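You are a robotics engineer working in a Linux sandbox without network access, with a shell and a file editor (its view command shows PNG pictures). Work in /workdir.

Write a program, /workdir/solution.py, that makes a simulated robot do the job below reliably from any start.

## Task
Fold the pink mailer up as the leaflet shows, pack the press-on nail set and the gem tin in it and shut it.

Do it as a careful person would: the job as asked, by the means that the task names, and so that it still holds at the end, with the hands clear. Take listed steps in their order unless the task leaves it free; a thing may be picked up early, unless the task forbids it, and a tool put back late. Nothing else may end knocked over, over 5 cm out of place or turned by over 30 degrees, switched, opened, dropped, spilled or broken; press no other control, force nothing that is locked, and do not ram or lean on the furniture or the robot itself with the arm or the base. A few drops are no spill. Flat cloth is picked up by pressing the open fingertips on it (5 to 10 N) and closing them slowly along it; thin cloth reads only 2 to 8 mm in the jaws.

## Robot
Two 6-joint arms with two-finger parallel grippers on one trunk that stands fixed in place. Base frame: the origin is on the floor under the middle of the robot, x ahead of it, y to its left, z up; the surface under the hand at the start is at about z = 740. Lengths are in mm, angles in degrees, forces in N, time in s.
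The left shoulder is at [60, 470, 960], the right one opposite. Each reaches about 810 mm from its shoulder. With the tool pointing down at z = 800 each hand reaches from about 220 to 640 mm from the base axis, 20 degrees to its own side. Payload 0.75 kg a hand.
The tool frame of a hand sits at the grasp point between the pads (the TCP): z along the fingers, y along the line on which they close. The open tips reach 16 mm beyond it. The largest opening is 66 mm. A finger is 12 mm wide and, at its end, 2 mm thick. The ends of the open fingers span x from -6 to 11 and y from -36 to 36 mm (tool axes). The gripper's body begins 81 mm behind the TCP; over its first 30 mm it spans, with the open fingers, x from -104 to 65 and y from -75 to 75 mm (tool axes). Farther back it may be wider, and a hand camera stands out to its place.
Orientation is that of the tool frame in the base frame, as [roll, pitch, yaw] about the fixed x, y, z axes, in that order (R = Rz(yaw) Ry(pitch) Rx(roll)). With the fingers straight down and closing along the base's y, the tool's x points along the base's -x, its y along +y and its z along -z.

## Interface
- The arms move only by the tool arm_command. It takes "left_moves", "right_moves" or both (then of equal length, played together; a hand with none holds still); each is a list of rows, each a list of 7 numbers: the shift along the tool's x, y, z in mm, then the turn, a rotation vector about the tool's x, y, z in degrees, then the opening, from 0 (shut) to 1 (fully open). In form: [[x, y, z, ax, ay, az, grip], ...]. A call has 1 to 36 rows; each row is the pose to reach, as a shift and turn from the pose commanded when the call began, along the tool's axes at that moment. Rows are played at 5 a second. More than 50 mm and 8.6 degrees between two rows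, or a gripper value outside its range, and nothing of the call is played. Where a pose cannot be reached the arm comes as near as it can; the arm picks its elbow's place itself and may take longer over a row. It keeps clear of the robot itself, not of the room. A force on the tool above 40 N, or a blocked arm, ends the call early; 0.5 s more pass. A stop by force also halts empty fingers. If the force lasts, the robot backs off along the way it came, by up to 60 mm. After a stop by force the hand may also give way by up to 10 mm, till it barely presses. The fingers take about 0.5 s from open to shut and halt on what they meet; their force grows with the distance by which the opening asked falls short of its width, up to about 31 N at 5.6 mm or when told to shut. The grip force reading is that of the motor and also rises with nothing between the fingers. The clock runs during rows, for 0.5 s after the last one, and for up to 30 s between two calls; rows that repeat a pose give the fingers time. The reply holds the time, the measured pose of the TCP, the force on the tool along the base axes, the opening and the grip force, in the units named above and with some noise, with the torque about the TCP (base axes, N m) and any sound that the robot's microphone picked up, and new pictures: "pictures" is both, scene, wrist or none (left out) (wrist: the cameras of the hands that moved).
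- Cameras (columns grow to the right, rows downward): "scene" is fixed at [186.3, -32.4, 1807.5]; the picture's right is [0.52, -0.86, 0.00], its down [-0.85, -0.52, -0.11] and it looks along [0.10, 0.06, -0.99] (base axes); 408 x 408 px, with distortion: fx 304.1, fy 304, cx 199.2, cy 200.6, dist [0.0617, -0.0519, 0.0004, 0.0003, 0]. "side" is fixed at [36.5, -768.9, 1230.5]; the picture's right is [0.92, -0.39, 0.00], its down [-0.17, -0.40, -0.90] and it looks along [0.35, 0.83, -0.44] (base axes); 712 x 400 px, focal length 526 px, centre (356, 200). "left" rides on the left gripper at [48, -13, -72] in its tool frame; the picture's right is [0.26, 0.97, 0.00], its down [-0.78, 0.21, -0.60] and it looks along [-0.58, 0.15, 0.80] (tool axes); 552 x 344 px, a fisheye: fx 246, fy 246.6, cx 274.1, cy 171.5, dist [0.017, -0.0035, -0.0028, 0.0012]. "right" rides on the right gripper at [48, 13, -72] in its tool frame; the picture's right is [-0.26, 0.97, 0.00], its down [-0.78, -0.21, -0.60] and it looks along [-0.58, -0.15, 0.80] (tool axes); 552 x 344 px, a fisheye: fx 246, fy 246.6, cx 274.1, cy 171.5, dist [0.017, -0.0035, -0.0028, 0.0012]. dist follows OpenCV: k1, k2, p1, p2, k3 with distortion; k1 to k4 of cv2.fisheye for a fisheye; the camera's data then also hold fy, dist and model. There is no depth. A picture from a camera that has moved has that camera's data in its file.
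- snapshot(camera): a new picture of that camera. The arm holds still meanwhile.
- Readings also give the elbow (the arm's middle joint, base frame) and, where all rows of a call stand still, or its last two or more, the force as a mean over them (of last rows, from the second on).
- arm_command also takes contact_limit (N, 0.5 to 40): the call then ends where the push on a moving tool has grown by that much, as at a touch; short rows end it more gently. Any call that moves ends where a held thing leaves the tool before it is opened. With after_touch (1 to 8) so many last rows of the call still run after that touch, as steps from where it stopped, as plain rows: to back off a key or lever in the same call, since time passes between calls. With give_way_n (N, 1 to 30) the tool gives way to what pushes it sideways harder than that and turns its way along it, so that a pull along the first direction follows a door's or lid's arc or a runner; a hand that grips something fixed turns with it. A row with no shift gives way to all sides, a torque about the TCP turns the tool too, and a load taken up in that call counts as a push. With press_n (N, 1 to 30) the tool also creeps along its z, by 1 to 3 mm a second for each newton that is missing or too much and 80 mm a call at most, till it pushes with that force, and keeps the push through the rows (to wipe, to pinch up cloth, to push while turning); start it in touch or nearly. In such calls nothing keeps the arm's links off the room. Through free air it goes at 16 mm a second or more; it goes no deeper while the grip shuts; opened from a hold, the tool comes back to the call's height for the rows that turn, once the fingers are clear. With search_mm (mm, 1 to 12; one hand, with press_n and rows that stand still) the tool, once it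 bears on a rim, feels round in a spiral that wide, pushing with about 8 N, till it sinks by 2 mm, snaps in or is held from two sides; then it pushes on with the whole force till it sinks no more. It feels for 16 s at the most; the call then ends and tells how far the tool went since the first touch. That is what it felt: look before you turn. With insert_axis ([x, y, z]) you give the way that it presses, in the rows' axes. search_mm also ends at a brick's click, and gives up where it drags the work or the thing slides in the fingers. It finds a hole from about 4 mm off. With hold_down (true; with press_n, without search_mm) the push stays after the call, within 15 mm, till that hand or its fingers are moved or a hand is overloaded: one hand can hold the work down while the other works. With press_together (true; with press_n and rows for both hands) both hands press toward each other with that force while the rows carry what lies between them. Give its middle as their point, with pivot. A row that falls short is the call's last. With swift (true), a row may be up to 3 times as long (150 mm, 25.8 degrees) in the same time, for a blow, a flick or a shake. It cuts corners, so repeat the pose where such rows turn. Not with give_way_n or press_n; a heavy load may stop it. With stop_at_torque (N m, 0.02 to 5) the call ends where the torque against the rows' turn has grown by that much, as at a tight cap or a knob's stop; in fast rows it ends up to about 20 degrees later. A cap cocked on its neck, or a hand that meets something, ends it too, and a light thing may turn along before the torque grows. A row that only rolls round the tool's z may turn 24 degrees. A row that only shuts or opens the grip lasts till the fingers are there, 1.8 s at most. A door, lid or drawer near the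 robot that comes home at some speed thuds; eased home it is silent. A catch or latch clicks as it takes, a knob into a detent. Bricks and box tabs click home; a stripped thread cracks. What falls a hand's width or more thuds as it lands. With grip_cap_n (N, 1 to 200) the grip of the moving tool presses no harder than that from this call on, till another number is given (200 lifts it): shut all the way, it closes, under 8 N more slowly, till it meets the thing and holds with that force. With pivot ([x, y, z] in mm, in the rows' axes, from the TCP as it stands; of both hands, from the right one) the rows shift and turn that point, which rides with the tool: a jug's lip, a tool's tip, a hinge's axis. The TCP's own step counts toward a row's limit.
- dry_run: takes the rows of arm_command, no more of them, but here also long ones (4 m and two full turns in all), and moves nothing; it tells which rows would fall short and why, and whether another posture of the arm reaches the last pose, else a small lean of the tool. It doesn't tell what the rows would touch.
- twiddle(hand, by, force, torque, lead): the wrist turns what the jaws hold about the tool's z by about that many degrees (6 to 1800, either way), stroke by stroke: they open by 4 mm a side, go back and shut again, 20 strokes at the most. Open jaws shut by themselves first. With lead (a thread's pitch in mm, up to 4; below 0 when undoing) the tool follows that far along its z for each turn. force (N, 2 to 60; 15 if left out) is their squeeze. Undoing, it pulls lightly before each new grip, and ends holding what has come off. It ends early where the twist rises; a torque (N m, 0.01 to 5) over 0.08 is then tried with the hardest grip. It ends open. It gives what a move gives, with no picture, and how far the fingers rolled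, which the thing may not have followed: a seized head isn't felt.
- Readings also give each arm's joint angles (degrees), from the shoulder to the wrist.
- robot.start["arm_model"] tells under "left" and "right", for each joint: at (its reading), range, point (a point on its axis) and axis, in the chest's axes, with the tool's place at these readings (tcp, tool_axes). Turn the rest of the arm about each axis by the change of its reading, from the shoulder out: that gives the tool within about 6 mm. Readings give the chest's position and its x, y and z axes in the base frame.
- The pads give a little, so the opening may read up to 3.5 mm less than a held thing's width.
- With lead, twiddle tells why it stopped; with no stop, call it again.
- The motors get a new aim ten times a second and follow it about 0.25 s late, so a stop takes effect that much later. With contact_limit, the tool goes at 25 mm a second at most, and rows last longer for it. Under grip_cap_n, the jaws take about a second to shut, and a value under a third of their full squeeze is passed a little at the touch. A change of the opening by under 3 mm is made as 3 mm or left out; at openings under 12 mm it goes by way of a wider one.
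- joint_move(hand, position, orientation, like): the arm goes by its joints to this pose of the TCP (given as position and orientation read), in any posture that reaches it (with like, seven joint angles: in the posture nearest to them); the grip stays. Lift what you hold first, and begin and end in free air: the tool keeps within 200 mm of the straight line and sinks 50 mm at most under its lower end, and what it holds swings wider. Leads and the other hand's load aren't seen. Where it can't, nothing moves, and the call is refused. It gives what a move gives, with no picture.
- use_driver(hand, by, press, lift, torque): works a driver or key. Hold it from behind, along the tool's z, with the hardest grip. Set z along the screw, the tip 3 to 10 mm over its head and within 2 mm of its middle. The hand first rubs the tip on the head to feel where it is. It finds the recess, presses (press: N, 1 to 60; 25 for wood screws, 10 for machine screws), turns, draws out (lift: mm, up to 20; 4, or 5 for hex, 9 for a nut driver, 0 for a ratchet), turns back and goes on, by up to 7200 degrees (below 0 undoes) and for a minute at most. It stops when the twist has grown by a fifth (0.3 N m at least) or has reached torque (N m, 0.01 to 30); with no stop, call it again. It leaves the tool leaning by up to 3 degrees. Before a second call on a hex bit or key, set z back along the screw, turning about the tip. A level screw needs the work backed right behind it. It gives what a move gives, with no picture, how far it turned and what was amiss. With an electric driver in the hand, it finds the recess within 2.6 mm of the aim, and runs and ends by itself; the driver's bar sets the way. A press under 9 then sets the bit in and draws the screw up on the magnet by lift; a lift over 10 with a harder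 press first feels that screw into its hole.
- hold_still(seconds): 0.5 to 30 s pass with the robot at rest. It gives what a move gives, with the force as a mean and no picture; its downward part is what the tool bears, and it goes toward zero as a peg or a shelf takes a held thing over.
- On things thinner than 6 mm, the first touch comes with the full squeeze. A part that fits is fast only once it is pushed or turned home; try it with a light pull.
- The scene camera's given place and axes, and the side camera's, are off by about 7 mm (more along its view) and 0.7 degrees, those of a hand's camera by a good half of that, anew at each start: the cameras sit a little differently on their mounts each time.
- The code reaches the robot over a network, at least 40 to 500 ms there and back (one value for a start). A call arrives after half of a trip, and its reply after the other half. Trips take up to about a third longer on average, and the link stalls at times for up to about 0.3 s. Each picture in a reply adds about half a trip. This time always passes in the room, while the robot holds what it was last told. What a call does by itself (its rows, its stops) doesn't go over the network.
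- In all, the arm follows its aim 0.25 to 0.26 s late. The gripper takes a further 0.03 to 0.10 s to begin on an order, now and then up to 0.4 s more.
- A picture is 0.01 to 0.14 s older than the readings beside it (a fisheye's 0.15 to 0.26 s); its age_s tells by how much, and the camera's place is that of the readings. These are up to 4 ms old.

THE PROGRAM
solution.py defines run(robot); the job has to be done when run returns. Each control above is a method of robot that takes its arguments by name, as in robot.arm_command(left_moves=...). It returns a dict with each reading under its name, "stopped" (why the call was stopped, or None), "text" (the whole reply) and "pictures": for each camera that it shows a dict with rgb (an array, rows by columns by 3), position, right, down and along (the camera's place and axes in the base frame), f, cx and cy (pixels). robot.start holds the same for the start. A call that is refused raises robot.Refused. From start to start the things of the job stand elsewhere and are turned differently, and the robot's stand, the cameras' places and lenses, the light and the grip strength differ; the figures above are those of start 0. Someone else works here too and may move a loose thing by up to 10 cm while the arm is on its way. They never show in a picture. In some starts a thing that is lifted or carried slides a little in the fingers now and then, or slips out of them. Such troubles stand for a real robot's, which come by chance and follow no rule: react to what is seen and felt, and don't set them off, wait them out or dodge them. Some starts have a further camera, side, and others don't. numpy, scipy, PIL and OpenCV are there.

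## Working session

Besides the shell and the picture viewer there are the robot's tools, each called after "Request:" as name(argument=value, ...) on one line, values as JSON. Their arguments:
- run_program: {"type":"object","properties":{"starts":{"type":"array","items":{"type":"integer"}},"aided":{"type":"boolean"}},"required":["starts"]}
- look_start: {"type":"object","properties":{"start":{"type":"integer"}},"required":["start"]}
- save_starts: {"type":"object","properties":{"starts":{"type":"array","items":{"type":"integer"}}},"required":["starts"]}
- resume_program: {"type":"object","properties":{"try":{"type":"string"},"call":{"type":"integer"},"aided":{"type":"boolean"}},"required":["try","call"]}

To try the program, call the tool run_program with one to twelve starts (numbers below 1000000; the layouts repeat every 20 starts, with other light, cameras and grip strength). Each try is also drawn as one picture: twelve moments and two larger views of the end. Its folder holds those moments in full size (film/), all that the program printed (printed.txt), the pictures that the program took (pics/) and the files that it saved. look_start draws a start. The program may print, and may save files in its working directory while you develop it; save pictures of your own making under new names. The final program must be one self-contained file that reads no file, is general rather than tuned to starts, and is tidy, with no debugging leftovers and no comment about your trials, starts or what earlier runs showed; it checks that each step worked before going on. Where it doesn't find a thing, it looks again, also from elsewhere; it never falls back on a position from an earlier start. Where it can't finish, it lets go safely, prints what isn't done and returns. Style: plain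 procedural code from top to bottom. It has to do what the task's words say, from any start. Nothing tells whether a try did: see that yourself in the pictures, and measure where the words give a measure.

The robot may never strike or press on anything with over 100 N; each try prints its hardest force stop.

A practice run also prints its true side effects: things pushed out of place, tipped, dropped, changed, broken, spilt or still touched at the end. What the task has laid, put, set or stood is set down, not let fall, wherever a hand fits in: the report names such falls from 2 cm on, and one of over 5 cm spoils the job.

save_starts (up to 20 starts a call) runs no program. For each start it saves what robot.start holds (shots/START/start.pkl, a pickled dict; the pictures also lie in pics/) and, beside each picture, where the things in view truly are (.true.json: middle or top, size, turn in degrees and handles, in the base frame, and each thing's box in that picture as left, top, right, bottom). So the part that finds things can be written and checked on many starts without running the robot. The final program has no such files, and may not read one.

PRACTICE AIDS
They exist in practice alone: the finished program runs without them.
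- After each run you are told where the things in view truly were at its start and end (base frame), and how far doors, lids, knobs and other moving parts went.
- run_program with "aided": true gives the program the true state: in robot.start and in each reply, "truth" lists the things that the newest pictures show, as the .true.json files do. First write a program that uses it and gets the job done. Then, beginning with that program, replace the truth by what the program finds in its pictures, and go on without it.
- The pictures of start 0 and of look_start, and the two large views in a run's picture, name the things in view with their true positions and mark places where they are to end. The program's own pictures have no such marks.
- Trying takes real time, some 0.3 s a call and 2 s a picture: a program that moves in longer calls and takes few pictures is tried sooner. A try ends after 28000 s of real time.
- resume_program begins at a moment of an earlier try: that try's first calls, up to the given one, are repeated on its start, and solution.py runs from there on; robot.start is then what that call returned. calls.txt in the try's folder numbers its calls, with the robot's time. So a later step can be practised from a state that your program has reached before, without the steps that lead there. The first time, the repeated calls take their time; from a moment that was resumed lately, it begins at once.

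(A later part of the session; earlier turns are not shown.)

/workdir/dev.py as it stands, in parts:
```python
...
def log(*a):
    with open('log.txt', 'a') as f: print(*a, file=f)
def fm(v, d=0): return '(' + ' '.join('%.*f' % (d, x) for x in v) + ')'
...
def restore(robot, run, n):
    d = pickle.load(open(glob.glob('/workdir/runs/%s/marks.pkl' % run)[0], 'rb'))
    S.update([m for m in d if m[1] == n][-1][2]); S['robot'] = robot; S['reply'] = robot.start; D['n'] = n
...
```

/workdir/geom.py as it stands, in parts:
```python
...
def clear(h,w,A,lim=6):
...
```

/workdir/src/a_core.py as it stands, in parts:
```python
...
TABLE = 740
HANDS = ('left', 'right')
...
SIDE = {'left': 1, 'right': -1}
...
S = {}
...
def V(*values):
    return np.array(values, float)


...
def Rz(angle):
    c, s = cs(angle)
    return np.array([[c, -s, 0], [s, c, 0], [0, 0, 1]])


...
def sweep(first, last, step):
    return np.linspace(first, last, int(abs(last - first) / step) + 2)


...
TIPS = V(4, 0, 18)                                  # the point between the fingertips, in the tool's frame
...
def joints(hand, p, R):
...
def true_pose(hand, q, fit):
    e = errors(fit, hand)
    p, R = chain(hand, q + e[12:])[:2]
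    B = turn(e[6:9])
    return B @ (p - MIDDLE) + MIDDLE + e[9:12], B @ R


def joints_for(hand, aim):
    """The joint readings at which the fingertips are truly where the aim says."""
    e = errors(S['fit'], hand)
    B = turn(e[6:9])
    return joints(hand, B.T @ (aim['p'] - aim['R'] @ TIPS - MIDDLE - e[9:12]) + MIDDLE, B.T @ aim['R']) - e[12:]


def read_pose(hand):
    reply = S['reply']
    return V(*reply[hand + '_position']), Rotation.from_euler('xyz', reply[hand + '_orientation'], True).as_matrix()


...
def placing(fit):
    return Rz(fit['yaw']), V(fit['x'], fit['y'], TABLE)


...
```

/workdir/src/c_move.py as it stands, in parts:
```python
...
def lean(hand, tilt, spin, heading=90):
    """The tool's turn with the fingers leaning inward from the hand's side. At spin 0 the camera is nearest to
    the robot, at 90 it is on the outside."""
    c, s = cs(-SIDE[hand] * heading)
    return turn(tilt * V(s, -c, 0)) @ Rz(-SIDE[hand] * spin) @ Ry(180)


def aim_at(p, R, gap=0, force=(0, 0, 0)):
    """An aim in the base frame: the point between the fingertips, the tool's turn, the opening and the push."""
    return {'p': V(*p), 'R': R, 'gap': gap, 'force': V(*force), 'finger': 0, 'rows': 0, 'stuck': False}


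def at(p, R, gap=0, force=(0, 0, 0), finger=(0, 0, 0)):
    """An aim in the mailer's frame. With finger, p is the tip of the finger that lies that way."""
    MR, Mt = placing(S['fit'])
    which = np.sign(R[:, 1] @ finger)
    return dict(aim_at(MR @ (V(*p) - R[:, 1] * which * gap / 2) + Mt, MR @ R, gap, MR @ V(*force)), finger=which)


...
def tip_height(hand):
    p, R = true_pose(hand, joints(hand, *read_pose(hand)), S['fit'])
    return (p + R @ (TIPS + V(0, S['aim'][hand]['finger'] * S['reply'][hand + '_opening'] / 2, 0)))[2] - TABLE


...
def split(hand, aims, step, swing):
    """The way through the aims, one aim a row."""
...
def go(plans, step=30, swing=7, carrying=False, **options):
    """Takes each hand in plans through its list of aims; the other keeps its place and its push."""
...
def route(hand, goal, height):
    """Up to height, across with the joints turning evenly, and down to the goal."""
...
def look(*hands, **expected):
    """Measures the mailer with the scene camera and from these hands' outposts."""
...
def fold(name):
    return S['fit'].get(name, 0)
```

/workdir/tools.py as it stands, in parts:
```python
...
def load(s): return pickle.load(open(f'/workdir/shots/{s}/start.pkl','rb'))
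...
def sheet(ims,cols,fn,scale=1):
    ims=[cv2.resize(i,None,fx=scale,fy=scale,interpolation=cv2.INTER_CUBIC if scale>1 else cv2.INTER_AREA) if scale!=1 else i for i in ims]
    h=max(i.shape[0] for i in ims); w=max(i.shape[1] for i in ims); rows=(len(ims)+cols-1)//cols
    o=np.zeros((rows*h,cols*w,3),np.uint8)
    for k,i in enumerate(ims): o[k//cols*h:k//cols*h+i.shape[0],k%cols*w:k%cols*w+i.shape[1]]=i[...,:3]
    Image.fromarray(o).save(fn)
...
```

View /workdir/runs/047_start5/film.png

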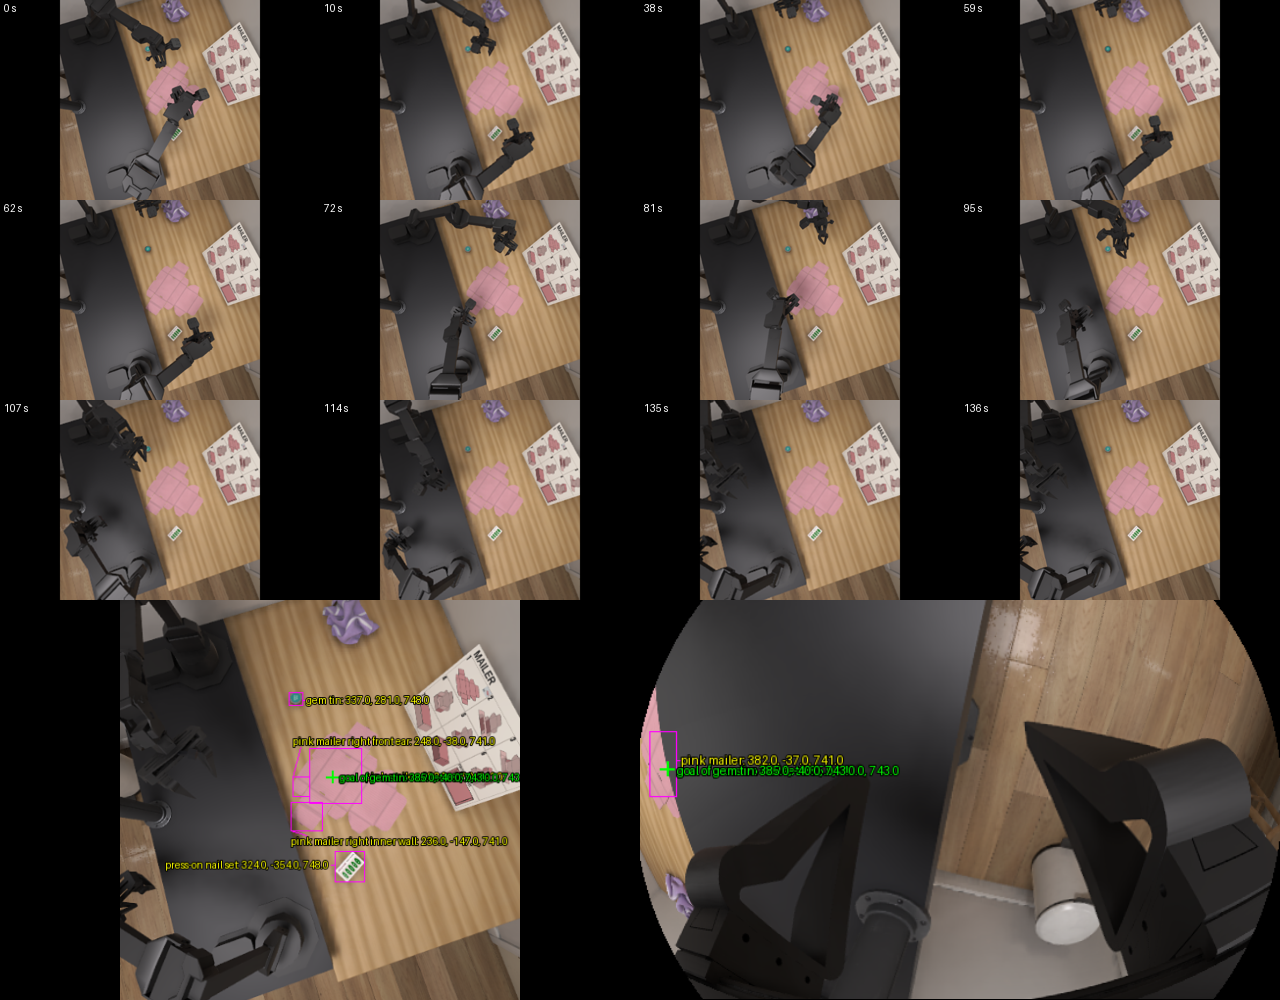

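View /workdir/runs/047_start11/film.png

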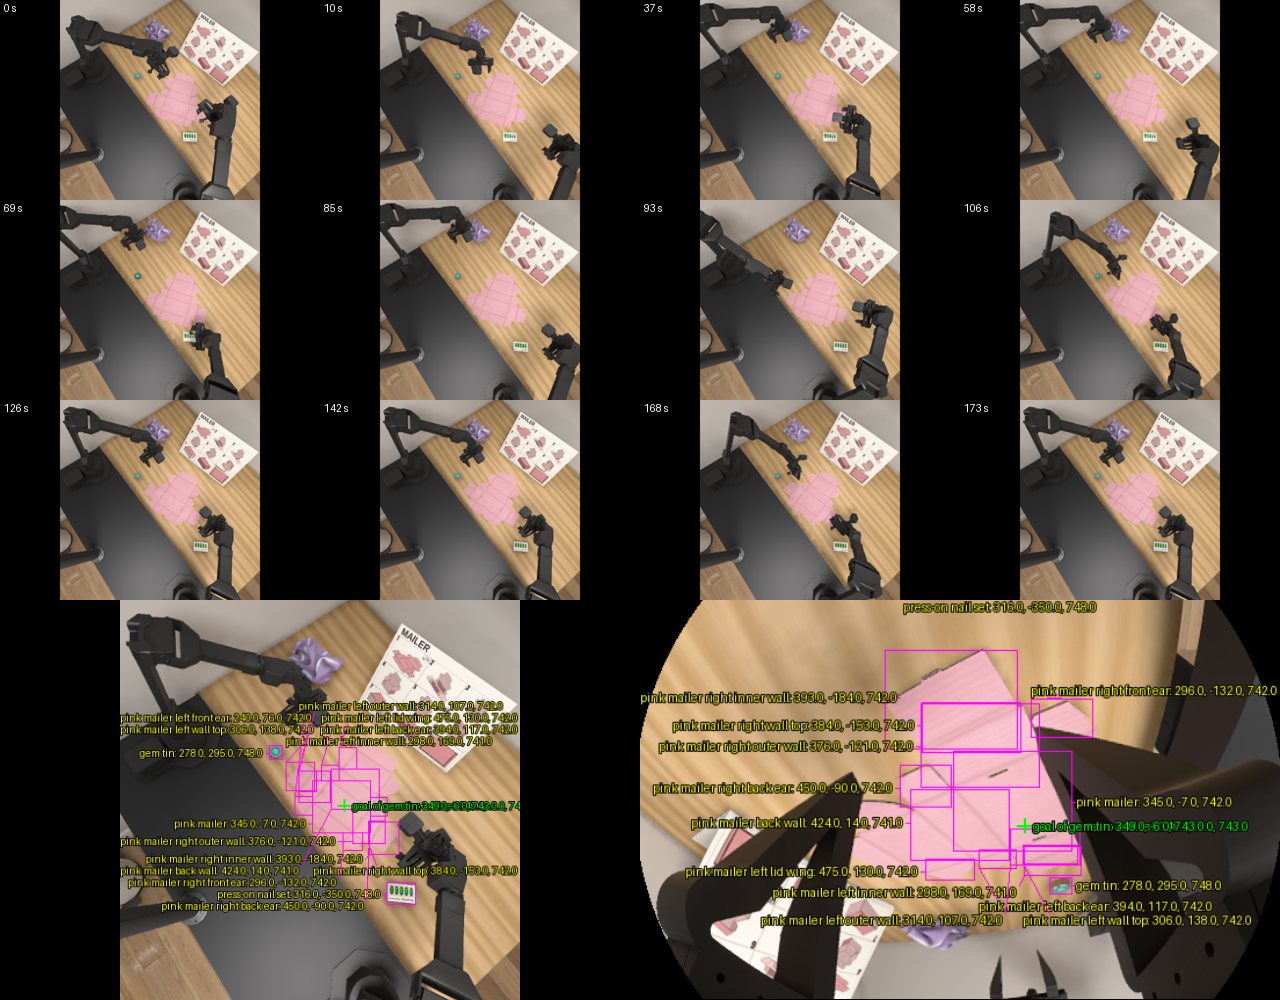

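```bash
cd /workdir && cat > an.py <<'E'
import pickle, glob, sys, numpy as np
from tools import *
np.set_printoptions(precision=1, suppress=True, linewidth=200)
src=''.join(open(f).read() for f in sorted(glob.glob('/workdir/src/*.py')))
exec(src)
def L(run,s): return pickle.load(open('/workdir/runs/%03d_start%d/log.pkl'%(run,s),'rb'))
def use(e):
    S.clear(); S.update(e[1]['S']); S['reply']=e[2]
def tipnow(h,e):
    use(e); p,R=true_pose(h,joints(h,*read_pose(h)),S['fit']); return p+R@TIPS,R
def show(log,a,b,mailer=False):
    for e in log[a:b+1]:
        if e[0]!='arm_command': print(e[1]['n'],e[0]); continue
        r=e[2]; o='%d t%.0f'%(e[1]['n'],r['time'])
        for h in HANDS:
            p,R=tipnow(h,e); A=S['aim'][h]; MR,Mt=placing(S['fit']) if mailer else (np.eye(3),V(0,0,740))
            o+=' |%s%2d aim%s err%s F%s g%.0f'%(h[0],len(e[1]['kw'].get(h+'_moves',[])),np.round(MR.T@(A['p']-Mt)).astype(int),MR.T@(p-A['p']),np.round(MR.T@r[h+'_force']).astype(int),r[h+'_opening'])
        print(o, r['stopped'] or '')
E
python -c "
from an import *
l=L(47,5)
for i in (40,41,42): print(l[i][2]['text'][:900].split('left_position')[0])
l=L(47,11); show(l,52,72)
"
```

```text
time: 75.2

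time: 76.3

time: 80.8

52 t100 |l27 aim[242  81  25] err[-0.6  2.4 -1.7] F[-1  1  3] g0 |r27 aim[ 434 -200   25] err[-2.4  1.4  1.6] F[ 0 -1  4] g0 
53 t106 |l31 aim[370 170  25] err[ 0.9 -3.1  3.2] F[ 6 -4 -8] g0 |r31 aim[ 370 -170   25] err[-2.5  1.3 -0.3] F[ 5  4 -7] g0 
54 t111 |l19 aim[385 240 135] err[-2.4 -0.4 -0.1] F[-1  0 -5] g66 |r19 aim[ 385 -240  135] err[-1.9 -0.2  0.2] F[ 2  1 -3] g66 
55 snapshot
56 snapshot
57 snapshot
58 t116 |l19 aim[270 126  25] err[ 0.6 -0.3  2. ] F[ 2 -1  4] g0 |r19 aim[ 403 -187   25] err[-1.1  1.2  2. ] F[-2  0  4] g0 
59 t122 |l25 aim[370 170  25] err[ 1.4 -3.4  2.8] F[ 7 -4 -7] g0 |r25 aim[ 370 -170   25] err[-3.8  1.3 -0. ] F[ 4  3 -6] g0 
60 t126 |l19 aim[385 240 135] err[-1.7 -0.2  0.8] F[ 1  1 -5] g66 |r19 aim[ 385 -240  135] err[-0.8  0.2  1.3] F[ 3  1 -4] g66 
61 snapshot
62 snapshot
63 snapshot
64 t132 |l19 aim[273 143  25] err[-1.2 -0.3  0.7] F[0 1 4] g0 |r19 aim[ 384 -178   25] err[-0.7 -1.  -2.2] F[-1 -2  4] g0 
65 t137 |l25 aim[370 170  25] err[ 0.9 -3.6  1.9] F[ 4 -4 -7] g0 |r25 aim[ 370 -170   25] err[-3.2  1.1 -0.4] F[ 7  3 -7] g0 
66 t142 |l19 aim[385 240 135] err[-2.7 -0.1  0.4] F[ 0  2 -5] g66 |r19 aim[ 385 -240  135] err[-1.9  0.3  0.8] F[ 1  0 -5] g66 
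67 snapshot
68 snapshot
69 snapshot
70 t147 |l19 aim[274 152  25] err[-0.1 -0.6  0.9] F[1 0 2] g0 |r19 aim[ 375 -173   25] err[-1.4  1.3  1.1] F[-2 -2  5] g0 
71 t153 |l25 aim[370 170  25] err[ 1.4 -3.7  2.9] F[ 6 -5 -8] g0 |r25 aim[ 370 -170   25] err[-1.9  1.8  0.5] F[ 5  3 -7] g0 
72 t157 |l19 aim[385 240 135] err[-2.4  1.1 -0.2] F[-1  1 -6] g66 |r19 aim[ 385 -240  135] err[-1.8 -0.1 -0.2] F[ 0 -1 -6] g66 
```

```bash
cd /workdir && python -c "
from an import *
l=L(47,5)
for i in (40,41,42,46): print([x for x in l[i][2]['text'].split('\n') if 'reach' in x or 'short' in x])
print(l[41][2].keys())
show(l,39,43)
l=L(47,7); show(l,44,58)
"
```

```text
['left hand out of reach, approached as far as the arm can: row 6 (row 6: joint 2 at its end (1 is at the shoulder); short by 4.0 mm and 4.0 degrees)']
['left hand out of reach, approached as far as the arm can: row 2 (row 2: the arm is stretched; short by 7.0 mm and 0.0 degrees)']
['left hand out of reach, approached as far as the arm can: row 17 (row 17: joint 6 at its end (1 is at the shoulder); short by 3.0 mm and 4.0 degrees)']
["right hand out of reach, approached as far as the arm can: row 21 (row 21: the arm would meet the robot's body; short by 25.0 mm and 1.0 degrees)"]
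dict_keys(['stopped', 'text', 'time', 'left_position', 'left_orientation', 'left_force', 'left_ft_torque', 'left_opening', 'left_finger_force', 'left_joint angles', 'left_elbow', 'left hand out of reach, approached as far as the arm can', 'right_position', 'right_orientation', 'right_force', 'right_ft_torque', 'right_opening', 'right_finger_force', 'right_joint angles', 'right_elbow', "left joints allow a turn about the tool's z of", "right joints allow a turn about the tool's z of", 'chest position', 'chest axes', 'truth', 'pictures'])
39 snapshot
40 t75 |l33 aim[513  79  25] err[23.5 39.  94.7] F[-5  2  2] g51 |r33 aim[ 241 -125   25] err[-32.6 -39.   96. ] F[-5 -6  1] g46 
41 t76 |l33 aim[370 170  25] err[164.8 -52.1  75.6] F[ 8 -5 -4] g0 |r33 aim[ 370 -170   25] err[-155.7    8.7   86.4] F[-3 -2  3] g0 
42 t81 |l19 aim[385 240 135] err[155.1 -89.5  90.3] F[15 -7  0] g62 |r19 aim[ 385 -240  135] err[-159.3   64.2   95.4] F[ 0  0 -2] g62 
43 snapshot
44 t89 |l25 aim[346 332  25] err[-1.9 -1.  -0.4] F[-1  0  5] g0 |r25 aim[493  26  25] err[-3.3  1.5 -0.2] F[-5 -5  4] g0 
45 t97 |l36 aim[370 170  25] err[ 0.2 -0.7  0. ] F[ 6 -3 -7] g0 |r36 aim[ 370 -170   25] err[ -2.6   2.5 -12.2] F[ 6  5 -7] g0 
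46 t98 |l 2 aim[370 170  25] err[ 0.2 -0.7  0.1] F[ 5 -2 -7] g0 |r 2 aim[ 370 -170   25] err[-2.9  2.7  1.8] F[ 6  4 -7] g0 
47 t102 |l19 aim[385 240 135] err[-0.2  2.5 -0.4] F[ 1 -1 -4] g66 |r19 aim[ 385 -240  135] err[-3.4 -0.2  0.2] F[ 0 -1 -5] g66 
48 snapshot
49 snapshot
50 snapshot
51 t108 |l21 aim[372 207  25] err[ 0.9  1.1 -1. ] F[ 0 -1  4] g0 |r21 aim[ 431 -128   25] err[-0.9  2.9  2.9] F[ 0 -1  4] g0 
52 t113 |l25 aim[370 170  25] err[ 1.3  0.8 -0.5] F[ 6 -1 -8] g0 |r25 aim[ 370 -170   25] err[-3.6  3.3  1.4] F[ 6  4 -6] g0 
53 t118 |l19 aim[385 240 135] err[-0.6  2.5 -1.5] F[ 0  2 -5] g66 |r19 aim[ 385 -240  135] err[-3.1 -0.3  0. ] F[ 0 -1 -5] g66 
54 snapshot
55 snapshot
56 snapshot
57 t122 |l19 aim[376 174  25] err[-0.2  1.4 -1.5] F[1 0 5] g0 |r19 aim[ 393 -166   25] err[-3.1  1.8  2.2] F[ 0 -1  4] g0 
58 t127 |l19 aim[370 170  25] err[-1.4  0.3 -1.6] F[ 6 -2 -7] g0 |r19 aim[ 370 -170   25] err[-4.7  2.9  1.6] F[ 7  3 -8] g0 
```

```bash
cd /workdir && cat > x2.py <<'E'
def main(robot):
    restore(robot,'047_start11',51)
    def tips(x, y, yaw, z, push=0, tilt=38, fx=0):
        return {hand: aim_at(V(x, y, TABLE + z) + Rz(yaw) @ V(-15, 170 * SIDE[hand], 0), lean(hand, tilt, 0), 0, (fx, 0, -push)) for hand in HANDS}
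    for push,tilt,d in ((7,38,(25,0,-5)),(16,38,(25,0,-5)),(16,15,(-25,0,-5)),(16,15,(25,0,-5)),(24,38,(-25,0,-5))):
        now = V(fold('x'), fold('y'), fold('yaw')); pose=now+d
        go({hand: route(hand, aim, 90) for hand, aim in tips(*now, 25,0,tilt).items()}, 45, 8.2)
        def do(stages):
            go({hand: [stage[hand] for stage in stages] for hand in HANDS}, 10)
            log('   ',*['%s h%.1f e%s F%s'%(h[0],tip_height(h),fm((lambda p,R:p+R@TIPS)(*true_pose(h,joints(h,*read_pose(h)),S['fit']))-S['aim'][h]['p'],1),fm(S['reply'][h+'_force'])) for h in HANDS])
        do([tips(*now, 4,0,tilt), tips(*now, 3, push,tilt)])
        do([tips(*(now + (pose - now) * u), 3, push,tilt) for u in sweep(0, 1, 0.2)])
        do([tips(*pose, 4,0,tilt), tips(*pose, 25,0,tilt)])
        look(*HANDS); log(push,tilt,d,'->',fm(V(fold('x'), fold('y'), fold('yaw'))-now,1))
E
./mk x2.py
```

```text
(no output)
```

Request:
resume_program(try="047_start11", call=51, aided=true)

```text
start 11: the program ran to its end; ended at 187 s after 40 calls; force stops 0; side effects: none; picture: runs/048_start11/film.png
truly, at the start (base frame, mm): pink mailer middle [355.0, -54.0, 741.0], turned -56.0 degrees; press-on nail set middle [300.0, -265.0, 748.0], turned 140.0 degrees; pink mailer inside top [358.0, -52.0, 743.0], turned -56.0 degrees; gem tin middle [278.0, 295.0, 748.0], turned -71.0 degrees; pink mailer left back ear middle [361.0, 79.0, 741.0], turned to 0.0 degrees (shut 90.0, open 0.0); pink mailer left inner wall middle [252.0, 97.0, 741.0], turned to -0.0 degrees (shut 90.0, open 0.0); pink mailer left wall top middle [270.0, 70.0, 741.0], turned to -0.0 degrees (shut 90.0, open 0.0); pink mailer left outer wall middle [289.0, 43.0, 741.0], turned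 to -0.0 degrees (shut 90.0, open 0.0); pink mailer left lid wing middle [433.0, 117.0, 741.0], turned to 0.0 degrees (shut 90.0, open 0.0); pink mailer right front ear middle [349.0, -188.0, 741.0], turned to -0.0 degrees (shut 90.0, open 0.0); pink mailer right outer wall middle [421.0, -152.0, 741.0], turned to -0.0 degrees (shut 90.0, open 0.0); pink mailer right wall top middle [440.0, -179.0, 741.0], turned to -0.0 degrees (shut 90.0, open 0.0); pink mailer right inner wall middle [458.0, -206.0, 741.0], turned to -0.0 degrees (shut 90.0, open 0.0); pink mailer back wall middle [422.0, -9.0, 741.0], turned to -0.0 degrees (shut 90.0, open 0.0); pink mailer left front ear middle [229.0, -10.0, 741.0], turned to -0.0 degrees (shut 90.0, open 0.0); pink mailer front wall middle [288.0, -100.0, 741.0], turned to 0.0 degrees (shut 90.0, open 0.0)
truly, at the end (base frame, mm): pink mailer middle [360.0, -58.0, 742.0], turned -70.0 degrees; press-on nail set middle [316.0, -350.0, 748.0], turned 137.0 degrees; pink mailer inside top [364.0, -57.0, 743.0], turned -70.0 degrees; gem tin middle [278.0, 295.0, 748.0], turned -71.0 degrees; pink mailer left inner wall middle [299.0, 114.0, 742.0], turned to 0.1 degrees (shut 90.0, open 0.0); pink mailer right inner wall middle [422.0, -230.0, 741.0], turned to 0.1 degrees (shut 90.0, open 0.0); pink mailer left wall top middle [309.0, 84.0, 742.0], turned to -0.1 degrees (shut 90.0, open 0.0); pink mailer right wall top middle [411.0, -200.0, 742.0], turned to -0.1 degrees (shut 90.0, open 0.0); pink mailer left outer wall middle [321.0, 53.0, 742.0], turned to 0.0 degrees (shut 90.0, open 0.0); pink mailer right outer wall middle [400.0, -169.0, 742.0], turned to 0.0 degrees (shut 90.0, open 0.0); pink mailer right back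 ear middle [472.0, -132.0, 742.0], turned to 0.0 degrees (shut 90.0, open 0.0); pink mailer left back ear middle [399.0, 70.0, 742.0], turned to 0.0 degrees (shut 90.0, open 0.0); pink mailer left front ear middle [249.0, 16.0, 742.0], turned to 0.0 degrees (shut 90.0, open 0.0); pink mailer right front ear middle [322.0, -186.0, 742.0], turned to 0.0 degrees (shut 90.0, open 0.0); pink mailer right lid wing middle [545.0, -96.0, 742.0], turned to 0.0 degrees (shut 90.0, open 0.0); pink mailer left lid wing middle [478.0, 89.0, 742.0], turned to 0.0 degrees (shut 90.0, open 0.0)
truly, parts that move: pink mailer left back ear turns from 90 (shut) to 0 (open) degrees: 0 at the start, 0 to 0 on the way, 0 at the end; pink mailer left inner wall turns from 90 (shut) to 0 (open) degrees: -0 at the start, -0 to 0.1 on the way, 0.1 at the end; pink mailer left wall top turns from 90 (shut) to 0 (open) degrees: -0 at the start, -0.1 to -0 on the way, -0.1 at the end; pink mailer left outer wall turns from 90 (shut) to 0 (open) degrees: -0 at the start, -0 to -0 on the way, 0 at the end; pink mailer left lid wing turns from 90 (shut) to 0 (open) degrees: 0 at the start, 0 to 0 on the way, 0 at the end; pink mailer right front ear turns from 90 (shut) to 0 (open) degrees: -0 at the start, -0 to -0 on the way, 0 at the end; pink mailer right outer wall turns from 90 (shut) to 0 (open) degrees: -0 at the start, -0 to -0 on the way, 0 at the end; pink mailer right wall top turns from 90 (shut) to 0 (open) degrees: -0 at the start, -0.2 to -0 on the way, -0.1 at the end
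```

```bash
cd /workdir && cat runs/048*/log.txt
```

```text
    l h-1.6 e(-2.1 3.7 -4.6) F(-2 3 5) r h-0.5 e(-3.9 0.6 -3.5) F(-6 -2 6)
    l h-1.4 e(-5.5 1.7 -4.4) F(-7 5 7) r h-0.7 e(-6.5 2.9 -3.7) F(-8 -1 7)
    l h29.0 e(3.0 -3.0 4.0) F(4 -5 -6) r h25.6 e(0.3 2.9 0.6) F(7 3 -7)
59 see slr (366 -52 32)e(-4.5 3.8 0.2) d0.01
7 38 (25, 0, -5) -> (14.7 -1.1 -2.2)
    l h-1.8 e(-0.1 3.9 -4.8) F(-3 2 14) r h-1.2 e(-2.8 0.1 -4.2) F(-3 -3 18)
    l h-1.9 e(-23.5 -5.0 -4.9) F(-15 6 18) r h-1.1 e(-8.3 4.6 -4.1) F(-10 -2 16)
    l h27.7 e(2.6 -2.7 2.7) F(4 -5 -6) r h24.9 e(-1.3 1.6 -0.1) F(6 3 -7)
67 see slr (380 -52 30)e(-4.3 3.6 0.3) d0.01
16 38 (25, 0, -5) -> (14.2 -0.2 -1.9)
    l h-2.1 e(-0.7 6.7 -5.1) F(2 -2 12) r h-1.6 e(-5.6 1.7 -4.6) F(0 -1 13)
    l h-2.0 e(0.5 6.8 -5.0) F(7 -7 1) r h-1.4 e(-1.7 -2.8 -4.4) F(9 4 3)
    l h23.7 e(-3.3 5.1 -1.3) F(1 0 -5) r h22.5 e(-6.7 0.5 -2.5) F(1 0 -6)
75 see slr (359 -53 26)e(-3.8 3.0 0.4) d0.01
16 15 (-25, 0, -5) -> (-20.5 -0.6 -3.9)
    l h-2.2 e(-2.9 6.1 -5.2) F(-2 2 11) r h-1.7 e(-5.5 -0.3 -4.7) F(3 0 15)
    l h-2.1 e(-24.6 -1.7 -5.1) F(-14 8 19) r h-1.8 e(-10.5 2.1 -4.8) F(-10 -2 17)
    l h25.2 e(0.3 1.1 0.2) F(-1 2 -5) r h23.4 e(-1.4 -0.1 -1.6) F(-1 1 -7)
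83 see slr (375 -54 24)e(-3.8 3.3 0.1) d0.01
16 15 (25, 0, -5) -> (15.9 -0.7 -2.3)
    l h-1.9 e(0.2 5.4 -4.9) F(-1 1 18) r h-1.4 e(-1.5 0.5 -4.4) F(-2 -1 21)
    l h-1.4 e(4.9 5.7 -4.4) F(8 -7 6) r h-0.9 e(6.5 -4.1 -3.9) F(11 2 9)
    l h25.5 e(-0.2 0.6 0.5) F(3 -4 -7) r h25.7 e(-2.6 2.9 0.7) F(7 2 -8)
91 see slr (357 -55 20)e(-3.4 3.3 -0.0) d0.01
24 38 (-25, 0, -5) -> (-18.6 -1.0 -4.1)
```

```bash
cd /workdir && python -c "
from an import *
def tipcov(h,aim):
    q=joints_for(h,aim)
    def f(fit):
        p,R=true_pose(h,q,fit); MR,Mt=placing(fit); return MR.T@(p+R@TIPS-Mt)
    J=np.array([(f({**S['fit'],k:S['fit'][k]+.01})-f(S['fit']))/.01 for k in S['unknown']]).T
    return np.sqrt(np.diag(J@S['spread']@J.T))
for s,ns in ((7,(27,101)),(13,(27,101)),(11,(27,))):
  l=L(47,s)
  for n in ns:
    use(l[n])
    print(s,n,[tipcov(h,at((x,y*SIDE[h],z),lean(h,t,sp))) for h in HANDS for x,y,z,t,sp in ((-15,170,3,38,0),(-111,30,0,0,-90),(0,90,60,10,180))])
ims=[]
for s in (7,13,11,5):
  l=L(47,s)
  for c in HANDS: ims.append([lab(e[2]['pictures'][c]['rgb'],'%d%s'%(s,c)) for e in l if e[0]=='snapshot' and c in e[2]['pictures']][1])
sheet(ims,2,'t.png')
"
```

```text
7 27 [array([2. , 2.4, 2.1]), array([2. , 2.2, 2.8]), array([1. , 1.4, 2.2]), array([2.9, 2.1, 2.7]), array([3.3, 1.8, 3.3]), array([2.8, 1.9, 3. ])]
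7 101 [array([0.5, 0.9, 1. ]), array([0.6, 0.8, 1.3]), array([0.4, 0.6, 1.1]), array([0.7, 0.9, 1. ]), array([0.7, 0.8, 1.4]), array([0.4, 0.6, 1.1])]
13 27 [array([1.4, 1.5, 2.4]), array([1.5, 1.9, 2.6]), array([1. , 1.1, 2.3]), array([1.9, 3.3, 2.4]), array([2.1, 3.2, 3.4]), array([1.6, 1.6, 2.7])]
13 101 [array([0.7, 0.9, 1. ]), array([0.7, 0.9, 1.4]), array([0.4, 0.6, 1.1]), array([0.7, 0.9, 1. ]), array([0.9, 0.8, 1.4]), array([0.5, 0.6, 1.1])]
11 27 [array([2.2, 3.3, 2.4]), array([1.7, 2.9, 3.3]), array([1.4, 1.5, 2.5]), array([1.8, 1.6, 2.6]), array([1.5, 1.7, 2.6]), array([1.2, 1.3, 2.5])]
```

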